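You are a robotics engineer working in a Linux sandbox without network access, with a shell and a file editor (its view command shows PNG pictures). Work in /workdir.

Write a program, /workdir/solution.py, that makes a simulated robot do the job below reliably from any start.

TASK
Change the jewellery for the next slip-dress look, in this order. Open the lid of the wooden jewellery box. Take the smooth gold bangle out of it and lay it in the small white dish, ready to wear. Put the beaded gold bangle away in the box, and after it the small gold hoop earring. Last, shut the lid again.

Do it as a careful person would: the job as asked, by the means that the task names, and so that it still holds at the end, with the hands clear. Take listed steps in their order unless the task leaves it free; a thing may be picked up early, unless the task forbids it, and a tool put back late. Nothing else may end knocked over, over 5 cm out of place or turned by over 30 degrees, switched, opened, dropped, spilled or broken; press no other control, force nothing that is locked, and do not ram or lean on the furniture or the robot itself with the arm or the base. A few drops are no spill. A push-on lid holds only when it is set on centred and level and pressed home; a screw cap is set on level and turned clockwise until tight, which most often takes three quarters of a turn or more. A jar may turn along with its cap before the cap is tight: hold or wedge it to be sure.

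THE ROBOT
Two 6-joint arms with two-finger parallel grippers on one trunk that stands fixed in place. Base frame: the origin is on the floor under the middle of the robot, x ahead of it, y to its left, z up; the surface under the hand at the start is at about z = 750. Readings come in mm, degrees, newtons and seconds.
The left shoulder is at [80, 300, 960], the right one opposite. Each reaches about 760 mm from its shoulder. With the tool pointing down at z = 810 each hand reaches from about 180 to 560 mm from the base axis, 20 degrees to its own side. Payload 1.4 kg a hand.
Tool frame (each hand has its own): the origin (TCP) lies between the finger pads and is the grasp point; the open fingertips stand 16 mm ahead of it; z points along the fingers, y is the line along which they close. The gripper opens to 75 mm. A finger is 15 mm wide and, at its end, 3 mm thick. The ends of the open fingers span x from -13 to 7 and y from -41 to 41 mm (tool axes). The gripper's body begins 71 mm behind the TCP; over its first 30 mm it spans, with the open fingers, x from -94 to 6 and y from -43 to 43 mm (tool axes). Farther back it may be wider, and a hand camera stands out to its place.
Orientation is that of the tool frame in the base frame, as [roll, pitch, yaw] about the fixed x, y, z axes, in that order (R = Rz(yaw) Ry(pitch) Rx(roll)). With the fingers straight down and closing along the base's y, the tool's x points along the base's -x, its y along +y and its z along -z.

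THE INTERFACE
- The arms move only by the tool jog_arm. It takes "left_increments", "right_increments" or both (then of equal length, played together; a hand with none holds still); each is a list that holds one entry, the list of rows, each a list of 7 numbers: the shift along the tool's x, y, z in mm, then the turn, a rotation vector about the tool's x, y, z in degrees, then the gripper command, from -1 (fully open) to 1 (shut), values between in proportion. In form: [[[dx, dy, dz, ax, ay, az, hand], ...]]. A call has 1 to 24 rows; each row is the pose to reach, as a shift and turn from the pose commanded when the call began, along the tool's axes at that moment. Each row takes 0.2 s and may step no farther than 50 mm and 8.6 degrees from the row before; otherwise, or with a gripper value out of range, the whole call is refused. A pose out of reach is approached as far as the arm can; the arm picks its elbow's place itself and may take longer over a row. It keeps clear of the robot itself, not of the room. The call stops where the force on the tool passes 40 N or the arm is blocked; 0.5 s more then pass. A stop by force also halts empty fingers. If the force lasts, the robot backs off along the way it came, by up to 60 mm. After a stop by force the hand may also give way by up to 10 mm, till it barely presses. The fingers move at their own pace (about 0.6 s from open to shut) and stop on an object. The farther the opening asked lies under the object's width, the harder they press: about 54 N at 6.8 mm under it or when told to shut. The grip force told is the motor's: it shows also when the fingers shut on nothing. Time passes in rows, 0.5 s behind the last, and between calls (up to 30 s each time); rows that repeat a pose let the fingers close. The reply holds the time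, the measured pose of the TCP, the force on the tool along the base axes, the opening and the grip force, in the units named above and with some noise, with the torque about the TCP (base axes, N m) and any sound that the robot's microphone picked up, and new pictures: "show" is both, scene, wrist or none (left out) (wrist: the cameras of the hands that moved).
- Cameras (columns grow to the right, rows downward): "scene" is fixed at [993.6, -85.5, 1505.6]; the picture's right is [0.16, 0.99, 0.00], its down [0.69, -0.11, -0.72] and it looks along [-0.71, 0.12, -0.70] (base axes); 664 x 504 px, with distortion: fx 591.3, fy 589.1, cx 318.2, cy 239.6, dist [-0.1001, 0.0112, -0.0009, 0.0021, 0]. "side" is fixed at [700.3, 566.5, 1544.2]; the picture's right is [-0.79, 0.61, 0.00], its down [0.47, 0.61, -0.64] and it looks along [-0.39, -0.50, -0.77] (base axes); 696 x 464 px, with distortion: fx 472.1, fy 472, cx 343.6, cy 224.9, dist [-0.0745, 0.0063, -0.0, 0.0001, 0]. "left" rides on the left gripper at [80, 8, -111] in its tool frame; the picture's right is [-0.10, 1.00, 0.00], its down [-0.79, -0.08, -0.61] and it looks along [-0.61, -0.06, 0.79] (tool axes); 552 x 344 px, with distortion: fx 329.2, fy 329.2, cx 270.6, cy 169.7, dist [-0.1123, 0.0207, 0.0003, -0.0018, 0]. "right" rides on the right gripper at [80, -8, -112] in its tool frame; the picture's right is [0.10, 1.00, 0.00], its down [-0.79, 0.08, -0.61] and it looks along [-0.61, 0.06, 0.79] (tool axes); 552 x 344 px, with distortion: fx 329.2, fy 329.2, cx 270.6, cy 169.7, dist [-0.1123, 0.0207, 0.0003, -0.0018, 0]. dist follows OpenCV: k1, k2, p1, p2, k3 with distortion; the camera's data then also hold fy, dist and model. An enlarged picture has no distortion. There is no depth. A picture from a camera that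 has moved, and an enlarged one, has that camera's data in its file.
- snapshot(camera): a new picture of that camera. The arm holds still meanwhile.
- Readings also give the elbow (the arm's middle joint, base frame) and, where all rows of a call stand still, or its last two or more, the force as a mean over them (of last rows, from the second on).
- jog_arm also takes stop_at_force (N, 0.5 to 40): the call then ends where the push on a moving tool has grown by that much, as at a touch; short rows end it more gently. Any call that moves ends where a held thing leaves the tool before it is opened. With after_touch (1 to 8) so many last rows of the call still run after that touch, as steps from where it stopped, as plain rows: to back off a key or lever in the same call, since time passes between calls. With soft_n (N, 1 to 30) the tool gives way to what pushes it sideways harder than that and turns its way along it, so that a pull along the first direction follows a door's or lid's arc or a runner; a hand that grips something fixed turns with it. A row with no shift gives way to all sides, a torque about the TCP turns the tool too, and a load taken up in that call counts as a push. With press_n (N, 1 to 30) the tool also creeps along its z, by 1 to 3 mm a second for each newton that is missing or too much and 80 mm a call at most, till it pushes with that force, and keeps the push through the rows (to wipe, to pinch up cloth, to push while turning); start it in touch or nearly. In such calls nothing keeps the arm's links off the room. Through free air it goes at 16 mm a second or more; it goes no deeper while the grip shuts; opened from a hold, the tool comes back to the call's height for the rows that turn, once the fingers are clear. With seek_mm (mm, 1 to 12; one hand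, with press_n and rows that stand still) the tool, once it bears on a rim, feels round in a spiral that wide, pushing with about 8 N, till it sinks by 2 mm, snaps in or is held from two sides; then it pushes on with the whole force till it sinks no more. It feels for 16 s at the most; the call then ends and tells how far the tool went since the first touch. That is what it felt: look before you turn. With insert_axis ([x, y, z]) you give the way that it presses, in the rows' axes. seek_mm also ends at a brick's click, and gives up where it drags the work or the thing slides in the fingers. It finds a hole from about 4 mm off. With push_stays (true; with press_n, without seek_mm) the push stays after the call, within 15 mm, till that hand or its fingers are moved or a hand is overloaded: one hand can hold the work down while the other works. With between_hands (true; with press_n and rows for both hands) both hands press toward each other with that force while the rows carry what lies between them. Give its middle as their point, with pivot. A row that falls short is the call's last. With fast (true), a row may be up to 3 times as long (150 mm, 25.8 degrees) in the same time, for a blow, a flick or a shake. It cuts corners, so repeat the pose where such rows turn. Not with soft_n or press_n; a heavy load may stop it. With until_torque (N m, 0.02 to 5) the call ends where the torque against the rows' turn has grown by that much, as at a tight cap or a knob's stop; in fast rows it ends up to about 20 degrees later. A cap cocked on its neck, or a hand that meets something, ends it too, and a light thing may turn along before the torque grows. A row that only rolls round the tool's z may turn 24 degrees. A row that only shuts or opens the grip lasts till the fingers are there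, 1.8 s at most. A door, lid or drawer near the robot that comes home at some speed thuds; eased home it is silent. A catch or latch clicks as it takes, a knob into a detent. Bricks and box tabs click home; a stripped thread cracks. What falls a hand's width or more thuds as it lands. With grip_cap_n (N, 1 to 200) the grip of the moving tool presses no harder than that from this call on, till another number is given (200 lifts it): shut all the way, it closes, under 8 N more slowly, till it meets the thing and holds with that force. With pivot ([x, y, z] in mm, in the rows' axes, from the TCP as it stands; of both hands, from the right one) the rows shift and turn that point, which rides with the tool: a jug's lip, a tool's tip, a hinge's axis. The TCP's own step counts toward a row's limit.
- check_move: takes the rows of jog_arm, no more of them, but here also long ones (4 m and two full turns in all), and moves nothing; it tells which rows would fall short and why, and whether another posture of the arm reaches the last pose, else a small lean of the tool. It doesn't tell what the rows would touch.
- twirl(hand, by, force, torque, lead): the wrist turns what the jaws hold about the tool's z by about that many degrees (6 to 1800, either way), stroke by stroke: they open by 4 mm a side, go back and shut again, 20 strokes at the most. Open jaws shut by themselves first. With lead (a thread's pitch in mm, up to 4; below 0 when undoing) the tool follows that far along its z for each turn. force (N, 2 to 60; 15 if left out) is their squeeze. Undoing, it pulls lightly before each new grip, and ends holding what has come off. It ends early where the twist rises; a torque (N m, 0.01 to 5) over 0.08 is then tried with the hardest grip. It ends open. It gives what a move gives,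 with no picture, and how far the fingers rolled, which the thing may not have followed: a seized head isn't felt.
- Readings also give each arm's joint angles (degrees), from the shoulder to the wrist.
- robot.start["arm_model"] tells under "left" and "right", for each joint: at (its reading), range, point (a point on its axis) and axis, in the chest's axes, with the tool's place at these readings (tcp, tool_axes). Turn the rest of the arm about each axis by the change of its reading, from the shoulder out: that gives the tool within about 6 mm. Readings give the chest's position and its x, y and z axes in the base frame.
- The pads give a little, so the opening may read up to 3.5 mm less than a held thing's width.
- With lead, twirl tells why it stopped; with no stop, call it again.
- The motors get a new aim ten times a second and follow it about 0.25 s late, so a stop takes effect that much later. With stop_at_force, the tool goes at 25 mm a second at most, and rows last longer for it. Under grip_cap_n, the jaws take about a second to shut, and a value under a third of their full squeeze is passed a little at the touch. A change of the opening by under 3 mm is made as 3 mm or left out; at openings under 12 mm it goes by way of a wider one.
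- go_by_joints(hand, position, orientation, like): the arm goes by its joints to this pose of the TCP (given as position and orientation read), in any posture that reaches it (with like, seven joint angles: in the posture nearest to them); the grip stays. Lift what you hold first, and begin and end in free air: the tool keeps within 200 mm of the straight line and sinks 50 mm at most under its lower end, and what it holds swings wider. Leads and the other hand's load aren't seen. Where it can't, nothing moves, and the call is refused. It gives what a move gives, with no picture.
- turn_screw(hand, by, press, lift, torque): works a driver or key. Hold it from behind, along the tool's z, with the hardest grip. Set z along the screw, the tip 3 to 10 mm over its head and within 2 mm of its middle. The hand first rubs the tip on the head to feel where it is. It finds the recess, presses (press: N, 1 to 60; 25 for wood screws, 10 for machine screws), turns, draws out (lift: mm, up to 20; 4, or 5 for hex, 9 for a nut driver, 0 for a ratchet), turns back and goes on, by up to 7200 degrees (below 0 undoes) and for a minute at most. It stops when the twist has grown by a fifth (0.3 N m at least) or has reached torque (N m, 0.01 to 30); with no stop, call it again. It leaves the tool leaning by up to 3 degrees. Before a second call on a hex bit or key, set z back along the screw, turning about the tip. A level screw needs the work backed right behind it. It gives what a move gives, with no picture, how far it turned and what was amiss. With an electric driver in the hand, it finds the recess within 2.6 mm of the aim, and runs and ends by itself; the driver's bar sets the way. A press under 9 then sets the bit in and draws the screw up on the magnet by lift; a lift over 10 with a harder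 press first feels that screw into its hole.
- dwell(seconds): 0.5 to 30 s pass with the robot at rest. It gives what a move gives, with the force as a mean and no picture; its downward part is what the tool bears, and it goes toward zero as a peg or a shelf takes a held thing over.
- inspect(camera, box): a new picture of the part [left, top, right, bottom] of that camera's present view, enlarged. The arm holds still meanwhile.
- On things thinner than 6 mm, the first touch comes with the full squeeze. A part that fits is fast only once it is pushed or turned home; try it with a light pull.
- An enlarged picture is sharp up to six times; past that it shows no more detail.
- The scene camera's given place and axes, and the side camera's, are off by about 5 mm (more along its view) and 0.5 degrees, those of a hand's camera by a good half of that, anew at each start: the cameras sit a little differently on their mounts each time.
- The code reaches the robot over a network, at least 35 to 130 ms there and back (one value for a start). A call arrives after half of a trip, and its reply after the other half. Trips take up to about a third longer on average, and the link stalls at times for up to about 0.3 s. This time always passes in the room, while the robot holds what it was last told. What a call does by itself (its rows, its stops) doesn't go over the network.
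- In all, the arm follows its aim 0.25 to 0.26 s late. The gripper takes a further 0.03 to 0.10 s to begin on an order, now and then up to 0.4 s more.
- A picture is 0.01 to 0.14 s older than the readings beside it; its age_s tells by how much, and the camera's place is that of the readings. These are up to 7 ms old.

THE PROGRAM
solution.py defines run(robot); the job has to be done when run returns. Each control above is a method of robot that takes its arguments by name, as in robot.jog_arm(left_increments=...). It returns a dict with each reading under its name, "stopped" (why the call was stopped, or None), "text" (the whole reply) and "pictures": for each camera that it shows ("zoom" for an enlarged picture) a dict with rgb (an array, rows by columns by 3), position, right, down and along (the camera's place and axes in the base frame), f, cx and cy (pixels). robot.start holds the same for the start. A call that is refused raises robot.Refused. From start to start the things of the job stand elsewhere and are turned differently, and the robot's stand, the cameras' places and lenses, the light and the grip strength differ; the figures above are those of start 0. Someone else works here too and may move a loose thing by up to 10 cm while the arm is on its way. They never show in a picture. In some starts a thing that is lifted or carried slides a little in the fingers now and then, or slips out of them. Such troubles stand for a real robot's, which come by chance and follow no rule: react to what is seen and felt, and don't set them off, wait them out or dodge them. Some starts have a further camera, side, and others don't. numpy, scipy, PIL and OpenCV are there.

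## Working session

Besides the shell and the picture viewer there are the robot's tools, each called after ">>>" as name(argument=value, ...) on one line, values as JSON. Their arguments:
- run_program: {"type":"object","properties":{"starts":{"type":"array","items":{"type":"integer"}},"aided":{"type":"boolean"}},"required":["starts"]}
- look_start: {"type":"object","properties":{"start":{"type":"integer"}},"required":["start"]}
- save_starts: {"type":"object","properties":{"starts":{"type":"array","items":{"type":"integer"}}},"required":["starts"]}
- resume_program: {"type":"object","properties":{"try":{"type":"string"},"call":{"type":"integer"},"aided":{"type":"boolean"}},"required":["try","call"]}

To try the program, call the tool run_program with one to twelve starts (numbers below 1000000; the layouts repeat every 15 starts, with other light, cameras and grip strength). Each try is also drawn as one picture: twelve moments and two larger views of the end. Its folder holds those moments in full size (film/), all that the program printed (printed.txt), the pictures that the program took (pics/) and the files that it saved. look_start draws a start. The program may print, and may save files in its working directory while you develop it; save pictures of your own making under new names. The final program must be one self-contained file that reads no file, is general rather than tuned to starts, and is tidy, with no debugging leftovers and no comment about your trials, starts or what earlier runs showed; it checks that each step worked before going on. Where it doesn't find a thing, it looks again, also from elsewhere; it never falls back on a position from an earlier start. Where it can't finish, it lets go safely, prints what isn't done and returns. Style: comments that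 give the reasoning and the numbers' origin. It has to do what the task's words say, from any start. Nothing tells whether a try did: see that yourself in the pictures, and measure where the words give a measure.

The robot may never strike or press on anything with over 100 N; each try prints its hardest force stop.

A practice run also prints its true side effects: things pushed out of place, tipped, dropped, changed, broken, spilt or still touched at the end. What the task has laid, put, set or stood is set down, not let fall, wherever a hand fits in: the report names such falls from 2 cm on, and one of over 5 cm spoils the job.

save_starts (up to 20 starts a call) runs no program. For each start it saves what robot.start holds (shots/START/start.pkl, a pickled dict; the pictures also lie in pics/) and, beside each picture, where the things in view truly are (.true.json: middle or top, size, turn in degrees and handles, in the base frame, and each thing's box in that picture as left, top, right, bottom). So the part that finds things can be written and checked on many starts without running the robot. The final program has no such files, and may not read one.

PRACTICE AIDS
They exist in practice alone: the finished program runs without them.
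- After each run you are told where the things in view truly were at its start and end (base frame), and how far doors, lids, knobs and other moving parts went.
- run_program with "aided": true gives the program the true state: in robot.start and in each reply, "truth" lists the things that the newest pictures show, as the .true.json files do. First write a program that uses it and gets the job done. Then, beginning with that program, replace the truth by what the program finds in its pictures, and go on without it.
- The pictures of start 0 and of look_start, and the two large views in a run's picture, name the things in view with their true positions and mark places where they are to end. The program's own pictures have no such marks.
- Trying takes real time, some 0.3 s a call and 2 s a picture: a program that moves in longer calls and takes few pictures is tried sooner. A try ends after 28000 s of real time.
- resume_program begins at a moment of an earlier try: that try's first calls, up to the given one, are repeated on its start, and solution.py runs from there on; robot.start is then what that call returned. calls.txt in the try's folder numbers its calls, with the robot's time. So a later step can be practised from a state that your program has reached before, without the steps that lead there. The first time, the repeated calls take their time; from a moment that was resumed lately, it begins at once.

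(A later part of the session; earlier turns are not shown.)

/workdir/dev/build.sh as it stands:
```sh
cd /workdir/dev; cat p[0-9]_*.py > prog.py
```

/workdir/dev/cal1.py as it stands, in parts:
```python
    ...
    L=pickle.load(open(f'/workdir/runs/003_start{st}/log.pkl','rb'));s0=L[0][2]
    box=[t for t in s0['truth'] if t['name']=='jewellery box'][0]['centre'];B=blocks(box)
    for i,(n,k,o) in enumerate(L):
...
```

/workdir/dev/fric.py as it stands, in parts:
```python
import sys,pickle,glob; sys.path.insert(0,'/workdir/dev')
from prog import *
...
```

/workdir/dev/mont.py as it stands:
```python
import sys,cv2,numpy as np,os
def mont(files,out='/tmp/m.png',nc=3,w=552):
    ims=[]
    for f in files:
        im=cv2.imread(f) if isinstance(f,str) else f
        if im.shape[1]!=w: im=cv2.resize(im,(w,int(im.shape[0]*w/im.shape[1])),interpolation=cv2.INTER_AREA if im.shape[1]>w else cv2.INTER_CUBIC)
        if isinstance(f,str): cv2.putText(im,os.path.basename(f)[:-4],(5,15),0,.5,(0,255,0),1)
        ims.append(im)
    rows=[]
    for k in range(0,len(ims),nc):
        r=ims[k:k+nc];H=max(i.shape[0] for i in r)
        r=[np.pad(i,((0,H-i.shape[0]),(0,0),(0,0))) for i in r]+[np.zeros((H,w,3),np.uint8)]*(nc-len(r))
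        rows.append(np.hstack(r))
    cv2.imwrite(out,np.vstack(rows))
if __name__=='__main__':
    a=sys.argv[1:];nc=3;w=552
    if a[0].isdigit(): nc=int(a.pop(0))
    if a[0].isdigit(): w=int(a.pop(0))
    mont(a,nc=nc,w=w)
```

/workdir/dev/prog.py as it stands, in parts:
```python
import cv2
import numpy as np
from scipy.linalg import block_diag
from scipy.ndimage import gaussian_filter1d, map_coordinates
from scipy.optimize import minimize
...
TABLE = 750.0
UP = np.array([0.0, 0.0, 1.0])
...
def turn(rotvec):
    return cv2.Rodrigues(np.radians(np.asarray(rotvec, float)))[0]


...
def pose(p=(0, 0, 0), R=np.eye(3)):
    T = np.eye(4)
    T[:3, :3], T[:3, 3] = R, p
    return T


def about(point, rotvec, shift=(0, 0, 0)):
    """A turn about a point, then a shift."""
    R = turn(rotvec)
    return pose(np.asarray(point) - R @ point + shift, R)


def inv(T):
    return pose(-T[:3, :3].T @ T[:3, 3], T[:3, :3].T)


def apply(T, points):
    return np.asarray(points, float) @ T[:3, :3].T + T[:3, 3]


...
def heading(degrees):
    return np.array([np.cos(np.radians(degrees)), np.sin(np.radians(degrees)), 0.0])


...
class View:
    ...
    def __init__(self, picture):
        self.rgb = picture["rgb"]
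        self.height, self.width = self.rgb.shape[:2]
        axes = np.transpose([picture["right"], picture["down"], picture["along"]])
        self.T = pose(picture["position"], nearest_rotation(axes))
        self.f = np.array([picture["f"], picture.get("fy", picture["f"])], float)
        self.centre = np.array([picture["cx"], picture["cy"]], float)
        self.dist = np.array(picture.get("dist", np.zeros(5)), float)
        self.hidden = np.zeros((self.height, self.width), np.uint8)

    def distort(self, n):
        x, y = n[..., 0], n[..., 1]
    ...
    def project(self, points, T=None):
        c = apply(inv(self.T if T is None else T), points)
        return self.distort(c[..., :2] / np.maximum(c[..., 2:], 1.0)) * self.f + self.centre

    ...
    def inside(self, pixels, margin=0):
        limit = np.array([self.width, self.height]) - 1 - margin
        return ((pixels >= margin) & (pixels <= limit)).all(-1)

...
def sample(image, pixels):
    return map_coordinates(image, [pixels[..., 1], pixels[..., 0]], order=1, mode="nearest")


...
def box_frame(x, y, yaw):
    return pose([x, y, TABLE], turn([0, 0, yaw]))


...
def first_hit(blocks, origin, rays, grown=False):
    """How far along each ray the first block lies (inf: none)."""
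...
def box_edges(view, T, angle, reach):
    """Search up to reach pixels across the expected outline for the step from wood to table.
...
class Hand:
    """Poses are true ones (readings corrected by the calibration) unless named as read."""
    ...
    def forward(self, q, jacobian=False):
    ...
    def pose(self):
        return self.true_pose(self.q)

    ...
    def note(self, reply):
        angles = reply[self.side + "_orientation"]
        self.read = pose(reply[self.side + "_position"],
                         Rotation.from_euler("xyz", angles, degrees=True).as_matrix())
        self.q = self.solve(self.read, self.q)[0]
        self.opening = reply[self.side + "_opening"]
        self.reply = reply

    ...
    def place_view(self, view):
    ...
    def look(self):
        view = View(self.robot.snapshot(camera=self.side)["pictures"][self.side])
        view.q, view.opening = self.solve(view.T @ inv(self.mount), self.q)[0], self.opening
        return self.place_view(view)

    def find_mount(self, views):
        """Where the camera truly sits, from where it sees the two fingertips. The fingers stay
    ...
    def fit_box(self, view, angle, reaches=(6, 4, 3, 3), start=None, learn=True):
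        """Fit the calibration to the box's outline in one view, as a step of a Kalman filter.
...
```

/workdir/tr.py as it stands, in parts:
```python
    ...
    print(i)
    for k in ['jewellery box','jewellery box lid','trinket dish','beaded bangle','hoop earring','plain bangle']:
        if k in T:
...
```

```bash
cd /workdir; cat runs/012_start*/log.txt | cut -c1-130; cat > /tmp/a.py <<'E'
import sys,pickle,glob; sys.path.insert(0,'/workdir/dev')
from prog import *
from mont import mont
ims=[]
for d in sorted(glob.glob('runs/012_start*')):
    V,S,T=pickle.load(open(d+'/views.pkl','rb'))
    for name,idx,half,z in (('trinket dish',[1,2,3],80,768),('beaded bangle',[0,4],60,755),('hoop earring',[-3,-1],40,752)):
        for i in idx:
            side,v,_=V[i];c=apply(box_frame(*S[side][:3]),np.subtract(T[name]['centre'],T['jewellery box']['centre'])*[1,1,0]+[0,0,z-750])
            g=np.linspace(-half,half,180);P=c+np.stack(np.broadcast_arrays(g[:,None],g[None],0),-1)
            u=v.project(P).astype(np.float32);ims.append(cv2.remap(v.rgb[...,::-1],u,None,cv2.INTER_CUBIC))
mont(ims,nc=7,w=180)
E
python3 /tmp/a.py
```

```text
scene [432.6  -3.8  -0.4] 1.906280706153248
left True [-1.5  0.6  2.5] [[153.2 133.9 147.  157.1 175.3 126.2]
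 [ 89.4  80.6  88.4  98.4  90.3  91.2]] 
 [450.5 -13.1   0.1  -0.5  -0.2  -4.    0.    0.9   0.5   0.2  -0.1   0.    0.1   0. ]
right True [ 0.3  1.5 -0.8] [[169.4 150.7 158.6 163.9 175.4 161.3]
 [ 93.1  78.9  91.7  95.8  92.   95.5]] 
 [425.9  -8.6  -0.9  -0.5   1.1   0.6   0.3   1.6   0.4  -0.3  -0.2   0.2   0.1   0.1]
scene [475.3 -66.6  -0. ] 1.9278418369305625
left True [ 1.  -0.   3.3] [[177.1 151.6 159.3 172.8 177.1 163.6]
 [ 95.1  84.4  91.5  93.8  97.7  97.1]] 
 [477.6 -64.   -0.3  -0.5   0.9  -0.1  -0.5  -0.1   0.4   0.3  -0.   -0.1   0.3  -0. ]
right True [-2.   3.   3.8] [[171.9 157.7 164.7 160.9 183.9 161.6]
 [ 93.3  91.9  77.7  99.2  95.4  99.5]] 
 [482.2 -71.6  -1.4  -1.    1.5  -0.9   3.1  -4.1  -0.6  -0.1  -0.1   0.1  -0.1  -0. ]
scene [434.8  -4.9  -0.4] 1.9465812304166394
left True [ 1.1  1.4 -3.1] [[164.8 143.4 148.1 169.4 176.2 151.4]
 [ 92.3  79.5  91.9  99.2  85.7  88.2]] 
 [438.7 -18.6  -0.8  -0.4   0.4  -2.8  -1.8   0.7   0.1   0.5  -0.3  -0.3   0.1  -0. ]
right True [ 0.5 -1.6  0.9] [[165.7 156.6 173.4 164.3 174.3 164.7]
 [ 92.1  92.2  93.8  96.7  85.4  91. ]] 
 [416.7 -12.1  -1.4  -0.1   1.2   3.    1.    0.1  -0.5  -0.2  -0.2   0.3  -0.1   0. ]
scene [ 434.3 -110.9   -5.2] 1.6476046706413219
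left True [ 1.5 -0.1 -1.3] [[164.1 149.8 157.9 166.  180.4 158.6]
 [ 94.2  89.1  91.5  97.7  94.3  99.2]] 
 [ 440.2 -114.4   -0.7   -0.3    0.1   -1.7    1.     4.2   -0.2    0.4   -0.2   -0.1    0.    -0. ]
right True [-1.2 -0.9  4.8] [[168.4 157.4 161.2 135.5 159.8  83.2]
 [ 85.8  83.9  89.2  85.2  77.7  91.4]] 
 [ 423.2 -109.2   -0.4   -0.8    1.2    1.     0.3    1.8   -0.7   -0.2   -0.2   -0.    -0.    -0. ]
scene [482.8 -65.9   0.3] 1.8882840714302902
left True [6.2 1.  0.9] [[176.8 164.8 168.9  83.7 175.4 149.7]
 [ 81.6  88.3  90.7  93.6 100.   83. ]] 
 [471.6 -60.8   0.   -0.1   0.3   2.3  -0.2  -1.7  -0.4   0.5  -0.1  -0.1   0.4   0. ]
right True [0.6 1.1 1.8] [[172.5 163.6 158.5 160.8 180.6 114.3]
 [ 94.2  77.2  76.4  94.2  88.4  98.1]] 
 [475.1 -59.    0.1  -0.7   1.2   0.6  -0.1  -0.2  -0.7  -0.5  -0.3   0.    0.1  -0. ]
scene [481.5 -73.6   0.5] 1.8969005975795574
left True [ 0.8  3.9 -0.8] [[173.3 144.1 153.8 165.9 175.3 158.5]
 [ 95.   91.5  90.9 100.   97.7  96.2]] 
 [475.8 -66.7  -1.   -0.1   0.4   0.7  -0.5  -0.1   0.5   0.3  -0.1  -0.1   0.1   0. ]
right True [ 0.2 -0.9  0.6] [[170.9 158.  162.  170.  176.5 162.3]
 [ 95.8  85.5  82.9  94.4  92.5  95.1]] 
 [489.8 -60.6   0.5  -0.8   0.7  -2.    0.9   2.7  -0.3  -0.4  -0.2   0.2   0.2   0. ]
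scene [474.3 -65.7   0.2] 1.9429810082070573
left True [ 0.4 -0.7  1.3] [[166.2 156.5 165.5 166.1 172.9 167. ]
 [ 94.4  83.1  90.5  96.9  92.   98.6]] 
 [465.8 -73.7  -1.5   0.3   0.2   2.1  -3.3  -0.5   0.4   0.4  -0.1  -0.1   0.1   0.1]
right True [ 0.  -1.5 -4.5] [[170.  149.8 158.5 171.6 176.6 161.5]
 [ 92.5  93.2  88.5 100.   92.8  98.7]] 
 [484.5 -59.6   0.7  -0.5   0.5  -1.4  -0.5  -3.5  -0.1  -0.3  -0.1   0.    0.2  -0. ]
scene [471.4 -10.    0. ] 1.931877432826006
left True [ 4.6 -1.1 -4.4] [[165.1 139.1 150.7 177.  179.2 163.4]
 [ 93.1  94.2  81.9  98.7  99.3  96.5]] 
 [496.8 -10.5  -0.7  -0.4  -0.1  -3.3   0.6  -0.4   0.9   0.1   0.2   0.1   0.1   0. ]
right True [ 1.2 -1.1 -3.1] [[174.6 164.7 169.8 173.4 175.8 167.7]
 [ 94.5  93.4  91.7  96.3  92.3  99.3]] 
 [468.4  -5.5  -0.1  -0.1   0.6   2.5  -0.6   1.8  -0.2   0.   -0.1   0.1  -0.1  -0. ]
```

View /tmp/m.png

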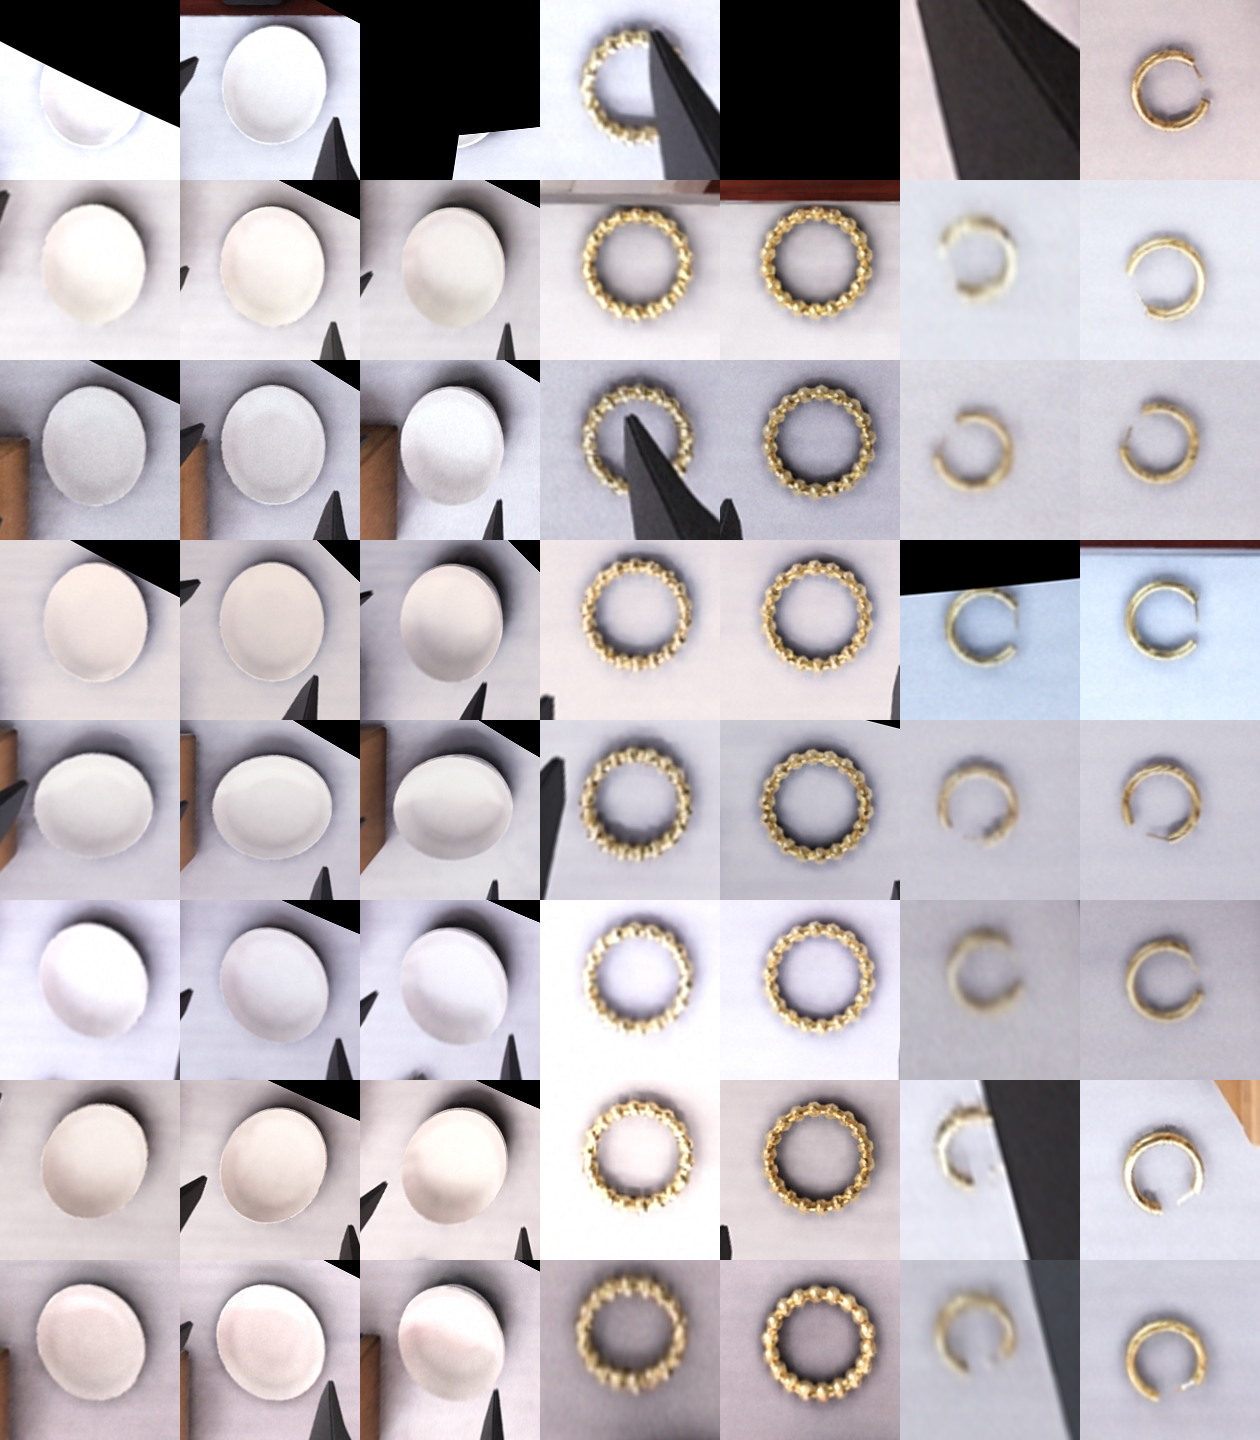

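```bash
cd /workdir && cat > dev/p4_things.py <<'E'


# ---------------------------------------------------------------------------------------------
# The jewellery and the dish: outlines of known size, slid over the picture of a plane
# ---------------------------------------------------------------------------------------------

Ring = namedtuple("Ring", "name radius wire")  # radii of the hoop's middle line and of its wire
Find = namedtuple("Find", "at score seen yaw")
SMOOTH = Ring("smooth bangle", 32.0, 3.0)
BEADED = Ring("beaded bangle", 34.5, 5.0)
EARRING = Ring("earring", 16.0, 2.2)
DISH_AXES, DISH_RIM = np.array([54.0, 46.0]), 18.0
SPOKES = np.array([heading(a) for a in range(0, 360, 10)])


def flatten(view, image, plane, half, step):
    """The image as seen on a square grid in a plane; NaN where the plane is out of sight."""
    line = np.arange(-half, half + step / 2, step)
    grid = apply(plane, np.stack(np.broadcast_arrays(line[:, None], line, 0), -1))
    pixels, eye = view.project(grid), view.T[:3, 3]
    blur = 0.4 * step * view.f[0] / np.linalg.norm(plane[:3, 3] - eye)
    flat = sample(cv2.GaussianBlur(image, (0, 0), max(blur, 0.6)), pixels)
    flat[~view.inside(pixels) | (sample(view.hidden, pixels) > 0)
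         | (first_hit(view.blocks, eye, grid - eye, grown=True) < 1)] = np.nan
    return grid, flat


def slide(flat, margin, offsets):
    """For each offset (in grid steps), the values at that offset from every inner grid point."""
    n = len(flat) - 2 * margin
    return np.array([flat[i:i + n, j:j + n]
                     for i, j in np.round(offsets[:, :2]).astype(int) + margin])


def best_place(grid, margin, votes):
    """Votes (-1 to 1, NaN if unseen) of the points of an outline, for each of its places."""
    total = np.nansum(votes, 0)
    i, j = np.unravel_index(total.argmax(), total.shape)
    seen = np.isfinite(votes[:, i, j]).sum()
    return grid[i + margin, j + margin], total[i, j] / max(seen, 1), seen / len(votes), (i, j)


def match_ring(view, ring, plane, half, step):
    """The best place for a ring within half mm of the plane's origin. Gold has more green over
    blue than the table, the dish or the wood, so the wire must top both of its sides in that."""
    a = view.rgb.astype(np.float32)
    ray = apply(inv(plane), view.T[:3, 3])
    # Seen at a slant, the wire covers a wider strip of the plane.
    wide = np.hypot(1, SPOKES @ ray / ray[2])[:, None].clip(1, 2.5)
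    blur = max(step, 1.5 * np.linalg.norm(ray) / view.f[0], 1.5)
    side = (ring.wire + blur) * wide
    margin = int((ring.radius + side.max()) / step) + 1
    grid, flat = flatten(view, a[..., 1] - a[..., 2], plane, (margin + half // step) * step, step)
    inner, first, second, outer = (slide(flat, margin, SPOKES * (ring.radius + d) / step) for d in
                                   (-side, -0.45 * ring.wire * wide, 0.45 * ring.wire * wide, side))
    ridge = np.minimum(first, second) - np.maximum(inner, outer)
    votes = np.maximum(ridge / (np.abs(ridge) + 8), -0.3)  # 8 grey levels: clear of the grain
    at, score, seen, (i, j) = best_place(grid, margin, votes)
    # The earring is open over 70 degrees: that is the stretch with the least gold.
    arc = uniform_filter1d(np.nan_to_num(ridge[:, i, j], nan=15), 7, mode="wrap")
    return Find(at, score, seen, 10.0 * arc.argmin())


def match_dish(view, middle, half, step):
    """The best place and turn for the dish. It is white on pale grey, so only its rim tells: a
    step in brightness, mostly down to the outside, next to a smooth and colourless inside."""
    a = view.rgb.astype(np.float32)
    plane = pose([middle[0], middle[1], TABLE + DISH_RIM])
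    blur = max(1.2 * step, 1.5 * np.linalg.norm(plane[:3, 3] - view.T[:3, 3]) / view.f[0], 2.0)
    margin = int((DISH_AXES[0] + blur) / step) + 1
    size = (margin + half // step) * step
    grid, flat = flatten(view, 100 * np.log(a.mean(-1) + 10), plane, size, step)
    pale = flatten(view, 1.0 * (np.ptp(a, axis=-1) < 0.25 * a.max(-1)), plane, size, step)[1]
    finds = []
    for yaw in range(0, 180, 15):
        R = turn([0, 0, yaw])[:2, :2]
        rim, out = SPOKES[:, :2] * DISH_AXES @ R.T, SPOKES[:, :2] @ R.T
        deep, inner, outer = (slide(flat, margin, (rim + d * blur * out) / step)
                              for d in (-2.6, -0.8, 1))
        edge = np.maximum(inner - outer, 0.5 * (outer - inner)) - np.abs(inner - deep)
        votes = edge / (np.abs(edge) + 3)  # 3 per cent of brightness: clear of the grain
        votes[slide(pale, margin, (rim - 2 * blur * out) / step) < 0.5] = -0.5
        finds.append(Find(*best_place(grid, margin, votes)[:3], yaw))
    return max(finds, key=lambda find: find.score * find.seen)
E
python3 - <<'E'
s=open('/workdir/dev/p1_base.py').read()
s=s.replace("import cv2\n","from collections import namedtuple\n\nimport cv2\n",1).replace("gaussian_filter1d, map_coordinates","gaussian_filter1d, map_coordinates, uniform_filter1d")
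s=s.replace("        self.hidden = np.zeros((self.height, self.width), np.uint8)\n","        self.hidden = np.zeros((self.height, self.width), np.uint8)\n        self.blocks = []\n")
open('/workdir/dev/p1_base.py','w').write(s)
E
sh dev/build.sh; cat > /tmp/a.py <<'E'
import sys,pickle,glob,time; sys.path.insert(0,'/workdir/dev')
from prog import *
from mont import mont
np.set_printoptions(precision=1,suppress=True,linewidth=170)
for d in sorted(glob.glob('runs/012_start*')):
    V,S,T=pickle.load(open(d+'/views.pkl','rb'));print(d)
    for name,idx,ring in (('trinket dish',[0,1,2,3],None),('beaded bangle',[0,1,4],BEADED),('hoop earring',[-3,-2,-1],EARRING)):
        s=''
        for i in idx:
            side,v,_=V[i];v.blocks=[];c=apply(box_frame(*S[side][:3]),np.subtract(T[name]['centre'],T['jewellery box']['centre'])*[1,1,0])
            mid=[450,200 if side=='left' else -200,750+(ring.wire if ring else 0)];t=time.time()
            f=match_ring(v,ring,pose(mid),260,2) if ring else match_dish(v,mid,260,3)
            g=match_ring(v,ring,pose(f.at),6,.5) if ring else match_dish(v,f.at,6,.75)
            s+=' | %4d %4d %.2f %.2f>%.2f %.1f %4d'%(*(g.at-c)[:2],f.score*f.seen,f.score,g.score,g.seen,(g.yaw-T[name]['yaw'])%(360 if ring else 180))
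        print(name[:5],s,'%.1fs'%(time.time()-t))
E
python3 /tmp/a.py
```

```text
runs/012_start11
trink  |   -1    7 0.52 0.55>0.42 0.9   23 |  -10 -151 0.35 0.35>0.27 1.0   23 |   -1    2 0.45 0.45>0.52 1.0  173 |   28  271 0.26 0.41>0.37 0.7  143 0.3s
beade  |   -2    6 0.38 0.76>0.75 0.6  299 |   -2    3 0.43 0.73>0.78 0.6   19 |    8 -824 0.01 0.03>0.05 0.5  119 0.1s
hoop   |  -96  165 0.03 0.03>0.02 1.0  180 |    0   -1 0.60 0.60>0.62 1.0    0 |    0    0 0.60 0.60>0.66 1.0    0 0.0s
runs/012_start13
trink  | -167  284 0.45 0.48>0.35 0.9   24 |   -5    2 0.50 0.50>0.53 1.0  174 |   -2    2 0.60 0.60>0.71 1.0  174 |   -2    3 0.46 0.46>0.67 1.0  174 0.3s
beade  |   -3    4 0.59 0.59>0.43 1.0  110 |  322 -320 0.02 0.02>0.02 1.0  120 |   -5    4 0.48 0.48>0.46 1.0  170 0.1s
hoop   |   -5   -6 0.44 0.44>0.56 1.0  353 |   -2   -1 0.26 0.59>0.69 0.5  143 |    3   -2 0.60 0.60>0.69 1.0    3 0.1s
runs/012_start14
trink  |   -6    8 0.61 0.76>0.72 0.8  176 |   -3    4 0.63 0.63>0.77 1.0  176 |   -4    2 0.75 0.75>0.87 1.0  176 |   -3    2 0.67 0.67>0.72 1.0  176 0.3s
beade  |   -6    4 0.43 0.65>0.49 0.8  303 |   -3    3 0.37 0.78>0.80 0.5  103 |   -5    5 0.69 0.69>0.62 1.0  343 0.1s
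hoop   |    0   -7 0.54 0.54>0.60 1.0  358 |  328  224 0.02 0.04>0.08 0.6  348 |   -3   -4 0.63 0.63>0.66 1.0  358 0.1s
runs/012_start2
trink  |   -7    6 0.47 0.47>0.48 1.0  177 |   -6    4 0.51 0.51>0.59 1.0  177 |   -7    1 0.49 0.49>0.64 1.0  177 |   -6    2 0.51 0.54>0.47 1.0  177 0.4s
beade  |  -10    4 0.61 0.61>0.45 1.0  358 |   -7    3 0.35 0.79>0.75 0.4  318 |   -8    4 0.62 0.62>0.55 1.0  238 0.1s
hoop   |   -1   -2 0.44 0.57>0.60 0.8    1 |   78  232 0.03 0.03>0.04 1.0   71 |   -4   -2 0.60 0.60>0.68 1.0    1 0.1s
runs/012_start4
trink  |   -6    8 0.46 0.93>0.92 0.5  177 |   -3    2 0.49 0.49>0.61 0.9  177 |   -2    2 0.59 0.59>0.79 1.0  177 |   -2    2 0.55 0.55>0.72 1.0  177 0.4s
beade  |   -4    4 0.52 0.56>0.50 1.0  126 |   -2    1 0.60 0.60>0.59 1.0  316 |   -2    4 0.66 0.66>0.67 1.0  316 0.1s
hoop   |   -1   -5 0.57 0.57>0.63 1.0    3 |    0   -2 0.35 0.57>0.60 0.6    3 |   -2   -3 0.59 0.59>0.69 1.0    3 0.1s
runs/012_start5
trink  | -203  265 0.41 0.41>0.27 1.0   71 |   -8    4 0.41 0.41>0.50 1.0  176 |   -4    4 0.40 0.40>0.64 1.0  176 |   -3    4 0.37 0.37>0.70 1.0  176 0.3s
beade  |   -7    5 0.51 0.51>0.42 1.0  145 |   -6    3 0.43 0.73>0.71 0.6  335 |   -7    5 0.54 0.54>0.37 1.0  175 0.1s
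hoop   |   -7   -1 0.50 0.50>0.54 1.0    2 |   -2    1 0.48 0.48>0.59 1.0    2 |   -3   -2 0.59 0.59>0.66 1.0  352 0.1s
runs/012_start7
trink  | -174  268 0.36 0.38>0.30 0.9  161 |   -4    5 0.45 0.45>0.39 1.0   26 |   -2    2 0.39 0.39>0.45 1.0   11 |  166  -43 0.39 0.39>0.28 1.0   26 0.3s
beade  |   -9    5 0.46 0.46>0.41 1.0  174 |   -4    2 0.42 0.56>0.61 0.8  254 |   -7    5 0.62 0.62>0.58 1.0  174 0.1s
hoop   |   -9   -5 0.28 0.56>0.66 0.5    1 |   -3    0 0.44 0.44>0.60 1.0    1 |    0   -3 0.54 0.54>0.67 1.0    1 0.1s
runs/012_start8
trink  |  -11    3 0.51 0.91>0.92 0.6  179 |   -6    0 0.84 0.84>0.90 1.0  179 |   -6    0 0.85 0.85>0.93 1.0  179 |   -5    1 0.53 0.55>0.61 0.9  179 0.3s
beade  |  -11    1 0.37 0.37>0.54 1.0  165 |   -5    0 0.46 0.46>0.60 1.0  155 |   -4    6 0.56 0.56>0.62 1.0  325 0.1s
hoop   |   -6   -6 0.49 0.49>0.60 1.0  358 |   -1   -1 0.53 0.53>0.63 1.0  358 |    4   -1 0.65 0.65>0.73 1.0  358 0.1s
```

```bash
cd /workdir && cat > /tmp/a.py <<'E'
import sys,pickle,glob,time; sys.path.insert(0,'/workdir/dev')
from prog import *
from mont import mont
np.set_printoptions(precision=1,suppress=True,linewidth=170)
ims=[]
for d in sorted(glob.glob('runs/012_start*')):
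    V,S,T=pickle.load(open(d+'/views.pkl','rb'))
    name='trinket dish'
    for i in (2,3):
        side,v,_=V[i];v.blocks=[];c=apply(box_frame(*S[side][:3]),np.subtract(T[name]['centre'],T['jewellery box']['centre'])*[1,1,0])
        if d.endswith('11') and i==3: continue
        g=match_dish(v,c+[-3,2,0],5,.5)
        R=turn([0,0,T[name]['yaw']]);a=np.radians(np.arange(0,360,2)-T[name]['yaw']);e=np.stack([np.cos(a),np.sin(a),0*a],-1)
        P=g.at+((e*[54,46,0])[None]+np.arange(-14,14.1,.25)[:,None,None]*e[None])@R.T
        im=cv2.remap(v.rgb[...,::-1],v.project(P).astype(np.float32),None,cv2.INTER_CUBIC).astype(np.float32)
        m=np.median(im[:50],axis=(0,1));im=np.clip(150+4*(im-m),0,255).astype(np.uint8);im[56,::8]=(0,0,255)
        ims.append(cv2.resize(im,(360,170)))
mont(ims,nc=4,w=360)
E
python3 /tmp/a.py
```

```text
(no output)
```

View /tmp/m.png

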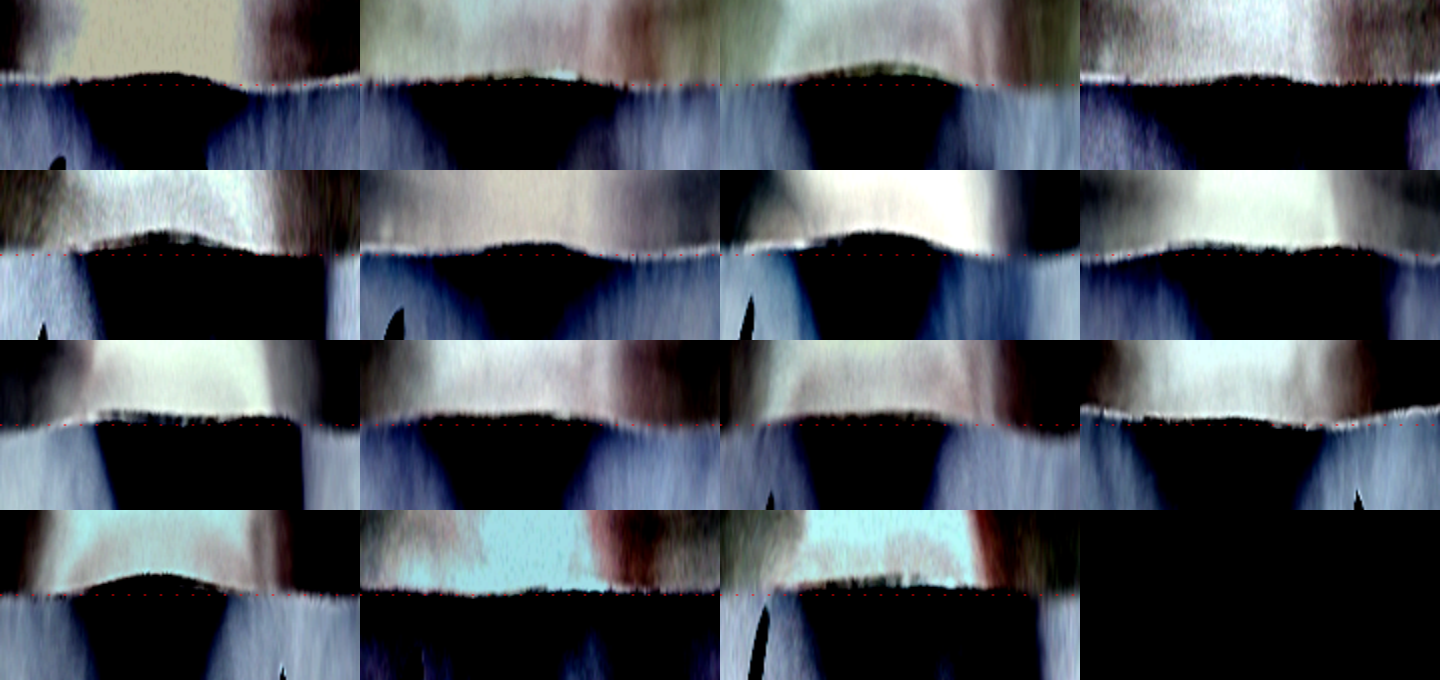

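```bash
cd /workdir && python3 - <<'E'
s=open('/workdir/dev/p4_things.py').read()
i=s.index("def match_dish")
s=s[:i]+'''def match_dish(view, middle, half, step):
    """The best place and turn for the dish. It is white on pale grey, so only its rim tells:
    outside it is darker or bluer, and inside it is smooth and nearly colourless."""
    a = view.rgb.astype(np.float32) + 10
    plane = pose([middle[0], middle[1], TABLE + DISH_RIM])
    blur = max(1.2 * step, 1.5 * np.linalg.norm(plane[:3, 3] - view.T[:3, 3]) / view.f[0], 2.0)
    margin = int((DISH_AXES[0] + blur) / step) + 1
    size = (margin + half // step) * step
    grid, light = flatten(view, 100 * np.log(a.mean(-1)), plane, size, step)  # in per cent
    tint = flatten(view, 100 * (a[..., 0] - a[..., 2]) / a.mean(-1), plane, size, step)[1]
    finds = []
    for yaw in range(0, 180, 15):
        R = turn([0, 0, yaw])[:2, :2]
        rim, out = SPOKES[:, :2] * DISH_AXES @ R.T, SPOKES[:, :2] @ R.T
        (l0, l1, l2), (t0, t1, t2) = ([slide(flat, margin, (rim + d * blur * out) / step)
                                       for d in (-2.6, -0.8, 1)] for flat in (light, tint))
        edge = np.maximum(l1 - l2, 2 * (t1 - t2)) - 0.5 * np.abs(l1 - l0) - 2 * np.abs(t1 - t0) - 2
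        votes = edge / (np.abs(edge) + 3)  # 3 per cent: clear of the grain
        votes[np.abs(t0 - np.nanmedian(t0, 0)) > 7] = -0.5
        finds.append(Find(*best_place(grid, margin, votes)[:3], yaw))
    return max(finds, key=lambda find: find.score * find.seen)
'''
s=s.replace("np.array([54.0, 46.0]), 18.0","np.array([52.5, 45.0]), 17.0")
s=s.replace("votes[np.abs(t0 - np.nanmedian(t0, 0)) > 7] = -0.5","votes[np.abs(t0) > 22] = -0.5")
open('/workdir/dev/p4_things.py','w').write(s)
E
sh dev/build.sh; cat > /tmp/a.py <<'E'
import sys,pickle,glob,time; sys.path.insert(0,'/workdir/dev')
from prog import *
from mont import mont
np.set_printoptions(precision=1,suppress=True,linewidth=170)
for d in sorted(glob.glob('runs/012_start*')):
    V,S,T=pickle.load(open(d+'/views.pkl','rb'))
    for name,idx,ring in (('trinket dish',[0,1,2,3,4,-1,-2],None),):
        s=''
        for i in idx:
            side,v,_=V[i];v.blocks=[];c=apply(box_frame(*S[side][:3]),np.subtract(T[name]['centre'],T['jewellery box']['centre'])*[1,1,0])
            mid=[450,200 if side=='left' else -200,750+(ring.wire if ring else 0)];t=time.time()
            f=match_ring(v,ring,pose(mid),260,2) if ring else match_dish(v,mid,260,3)
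            g=match_ring(v,ring,pose(f.at),6,.5) if ring else match_dish(v,f.at,6,.75)
            ok=np.linalg.norm((g.at-c)[:2])<15
            s+=' | %s %.2f>%.2f %.1f'%('OK' if ok else '--',f.score*f.seen,g.score,g.seen)
        print(d[-7:],s)
E
python3 /tmp/a.py
```

```text
start11  | OK 0.74>0.70 0.9 | OK 0.21>0.44 0.5 | OK 0.83>0.78 1.0 | -- 0.14>0.72 0.1 | -- 0.20>0.74 0.3 | -- 0.17>0.30 0.4 | -- 0.21>0.19 0.7
start13  | -- 0.38>0.13 1.0 | OK 0.77>0.69 1.0 | OK 0.79>0.80 1.0 | OK 0.75>0.74 1.0 | -- 0.37>0.28 0.8 | -- 0.09>0.02 0.9 | -- 0.16>0.61 0.3
start14  | OK 0.73>0.80 0.8 | OK 0.81>0.77 1.0 | OK 0.87>0.83 1.0 | OK 0.80>0.74 1.0 | -- 0.16>0.88 0.2 | -- 0.21>0.23 0.7 | -- 0.24>0.20 0.6
_start2  | OK 0.71>0.67 1.0 | OK 0.78>0.75 1.0 | OK 0.80>0.79 1.0 | OK 0.74>0.75 1.0 | OK 0.69>0.76 1.0 | -- 0.18>0.12 0.8 | -- 0.29>0.54 0.5
_start4  | OK 0.49>0.88 0.5 | OK 0.72>0.69 1.0 | OK 0.77>0.82 1.0 | OK 0.58>0.65 1.0 | OK 0.58>0.92 0.6 | -- 0.26>0.34 0.5 | -- 0.08>-0.03 1.0
_start5  | -- 0.26>0.47 0.4 | OK 0.79>0.73 1.0 | OK 0.84>0.84 1.0 | OK 0.66>0.69 1.0 | -- 0.12>0.18 0.5 | -- 0.25>0.25 0.6 | -- 0.13>0.02 1.0
_start7  | -- 0.17>0.08 1.0 | OK 0.82>0.81 1.0 | OK 0.86>0.87 1.0 | OK 0.63>0.75 1.0 | OK 0.69>0.86 0.9 | -- 0.17>0.53 0.3 | -- 0.17>0.04 1.0
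_start8  | OK 0.51>0.90 0.6 | OK 0.88>0.88 1.0 | OK 0.90>0.90 1.0 | OK 0.67>0.72 1.0 | -- 0.19>0.43 0.4 | -- 0.09>0.08 0.6 | -- 0.24>0.07 1.0
```

```bash
cd /workdir && cat > dev/replay.py <<'E'
import sys,pickle; sys.path.insert(0,'/workdir/dev')
from prog import *
class Fake:
    def __init__(s,start): s.start=start
    def snapshot(s,camera): return s.o
def load(d):
    L=pickle.load(open(d+'/log.pkl','rb'));r=Fake(L[0][2]);H={s:Hand(r,s) for s in('left','right')};V={'left':[],'right':[]};T={}
    for i,(n,k,o) in enumerate(L):
        for t in o.get('truth',[]):
            if 'top' not in t: T[t['name']]=t
        if 'left_position' in o:
            for h in H.values(): h.note(o)
        if n=='snapshot' and k['camera'] in H:
            r.o=o;v=H[k['camera']].look();v.truth=dict(T);v.call=i;V[k['camera']].append(v)
    return H,V,L
E
cat > /tmp/obs.py <<'E'
import sys,glob; sys.path.insert(0,'/workdir/dev')
from replay import *
D=[]
for d in sorted(glob.glob('runs/012_start*')):
    H,V,L=load(d);_,S,T=pickle.load(open(d+'/views.pkl','rb'))
    for side,h in H.items():
        vs=V[side];h.find_mount(vs[:6]);h.state=S[side].copy();E=[];P=[]
        for i,v in enumerate(vs):
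            h.place_view(v)
            if i<6:
                h.fit_box(v,0,(4,3),learn=False);x=v.fit[2];Tc=inv(h.box)@about(v.T[:3,3],x[3:],x[:3])@v.T
                p,u,n,_=box_edges(v,Tc,0,3);ok=np.abs(((v.project(p,Tc)-u)*n).sum(1))<1;E.append((v,p[ok][::3],u[ok][::3],n[ok][::3]))
            else:
                for name,ring in (('trinket dish',None),('beaded bangle',BEADED),('hoop earring',EARRING)):
                    c=apply(h.box,np.subtract(T[name]['centre'],T['jewellery box']['centre'])*[1,1,0])+[0,0,ring.wire if ring else 17]
                    if not v.inside(v.project(c),20): continue
                    g=match_ring(v,ring,pose(c),14,.5) if ring else match_dish(v,c,14,.75)
                    if g.seen>.9 and g.score>.4: P.append((v,np.r_[T[name]['centre'][:2],c[2]],v.project(g.at),name,T[name]['yaw']))
        for v in vs: v.rgb=v.hidden=None
        h.robot=h.reply=None
        D.append((d,h,E,P,T['jewellery box']['centre']))
pickle.dump(D,open('/tmp/obs.pkl','wb'));print([len(x[3]) for x in D])
E
python3 /tmp/obs.py
cat > /tmp/fit.py <<'E'
import sys,glob; sys.path.insert(0,'/workdir/dev')
from replay import *
from scipy.optimize import least_squares
np.set_printoptions(precision=2,suppress=True,linewidth=170)
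D=pickle.load(open('/tmp/obs.pkl','rb'))
# local: 6 offsets, mount 3, foot z, tilt2 ; global: features
SP=np.array([2,2,2,2,2,4,.3,.3,.3,2,.2,.2])
def feats(h,q):
    T,J=h.forward(q,True);p=T[:3,:3]@[-40,0,-120.]
    Jz=J[2]+np.radians(np.cross(J[3:].T,p))[:,2]
    return Jz
def cam(h,v,x,g):
    q=v.q+x[:6]-np.r_[0,g[:4],0]*v.Jz+np.r_[0,g[4:8],0]
    return about(h.points[0],[x[10],x[11],0],UP*(x[9]+g[8]))@h.forward(q)@about([5,0,14.],x[6:9],h.mount_shift)@h.mount
def res(item,x,g,use=True):
    d,h,E,P,c=item;r=[];B=box_frame(c[0],c[1],0)
    for v,p,u,n in E: r.append(((v.project(apply(B,p),cam(h,v,x,g))-u)*n).sum(1)/2.5)
    if use:
        for v,p,u,name,yaw in P:
            if name=='hoop earring': p=p+g[9]*heading(yaw)
            r.append((v.project(p,cam(h,v,x,g))-u)/1.2)
    return np.r_[np.concatenate(r),x/SP]
for d,h,E,P,c in D:
    for e in E+P: e[0].Jz=feats(h,e[0].q)
print(D[0][2][0][0].Jz)
def solve(free):
    X=np.zeros((len(D),12));g=np.zeros(10);free=np.array(free)
    for it in range(4):
        A=np.zeros((len(free),)*2)+1e-3*np.eye(len(free));b=np.zeros(len(free));S=[];tot=0
        for k,item in enumerate(D):
            r=res(item,X[k],g);tot+=r@r
            Jx=np.transpose([res(item,X[k]+.01*e,g)-r for e in np.eye(12)])/.01;Jg=np.transpose([res(item,X[k],g+.001*e)-r for e in np.eye(10)[free]])/.001
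            Hi=np.linalg.inv(Jx.T@Jx);M=Jg-Jx@Hi@Jx.T@Jg;A+=M.T@M;b+=M.T@r;S.append((Hi@Jx.T,r,Jg))
        dg=-np.linalg.solve(A,b);g[free]+=dg
        for k,(K,r,Jg) in enumerate(S): X[k]-=K@(r+Jg@dg)
    print(free,'chi2 %.0f'%tot,g,np.sqrt(np.diag(np.linalg.inv(A))));print('  mean',X.mean(0),'\n  sd',X.std(0));return X,g
solve([9]);solve([0,1,9]);X,g=solve([0,1,2,3,9]);solve([0,1,2,3,8,9]);solve(list(range(10)))
E
python3 /tmp/fit.py
```

```text
[3, 2, 5, 3, 4, 3, 8, 2, 6, 3, 5, 4, 5, 2, 6, 4]
[-0.   -7.27 -4.45 -0.08 -0.01  0.  ]
[9] chi2 1856 [0.   0.   0.   0.   0.   0.   0.   0.   0.   0.97] [0.33]
  mean [-0.21  0.2   0.04  0.28 -0.12  0.19 -0.01 -0.09  0.02  1.14  0.18 -0.23] 
  sd [0.85 0.76 0.7  1.27 1.35 2.33 0.17 0.2  0.14 1.38 0.35 0.47]
[0 1 9] chi2 1541 [0.17 0.41 0.   0.   0.   0.   0.   0.   0.   0.73] [0.02 0.03 0.33]
  mean [-0.21 -1.44 -1.38  0.05 -0.04  0.12  0.01  0.07  0.02  0.18  0.09 -0.15] 
  sd [0.86 0.81 0.52 1.34 1.37 2.32 0.18 0.2  0.11 1.19 0.23 0.46]
[0 1 2 3 9] chi2 1484 [0.17 0.04 0.6  0.3  0.   0.   0.   0.   0.   0.79] [0.02 0.06 0.09 0.09 0.33]
  mean [-0.2  -1.19 -0.16  0.29 -0.01  0.12  0.01  0.09  0.01  0.32  0.08 -0.16] 
  sd [0.86 0.76 0.46 1.28 1.39 2.31 0.18 0.21 0.11 1.27 0.21 0.48]
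[0 1 2 3 8 9] chi2 1481 [0.15 0.04 0.61 0.31 0.   0.   0.   0.   2.16 0.75] [0.02 0.06 0.09 0.09 1.3  0.33]
  mean [-0.2  -0.85 -0.16  0.21 -0.01  0.13  0.01  0.09  0.01 -0.    0.08 -0.16] 
  sd [0.86 0.77 0.46 1.29 1.39 2.32 0.18 0.21 0.11 1.25 0.21 0.48]
[0 1 2 3 4 5 6 7 8 9] chi2 1477 [ 0.18  0.05  0.59  0.29 -1.27 -0.12  0.21 -0.01  0.75  0.77] [0.02 0.07 0.1  0.09 0.62 0.6  0.51 0.5  1.47 0.33]
  mean [-0.2  -0.    0.    0.   -0.    0.12  0.01  0.1   0.01 -0.    0.08 -0.15] 
  sd [0.86 0.77 0.46 1.29 1.39 2.32 0.18 0.21 0.11 1.25 0.21 0.48]
```

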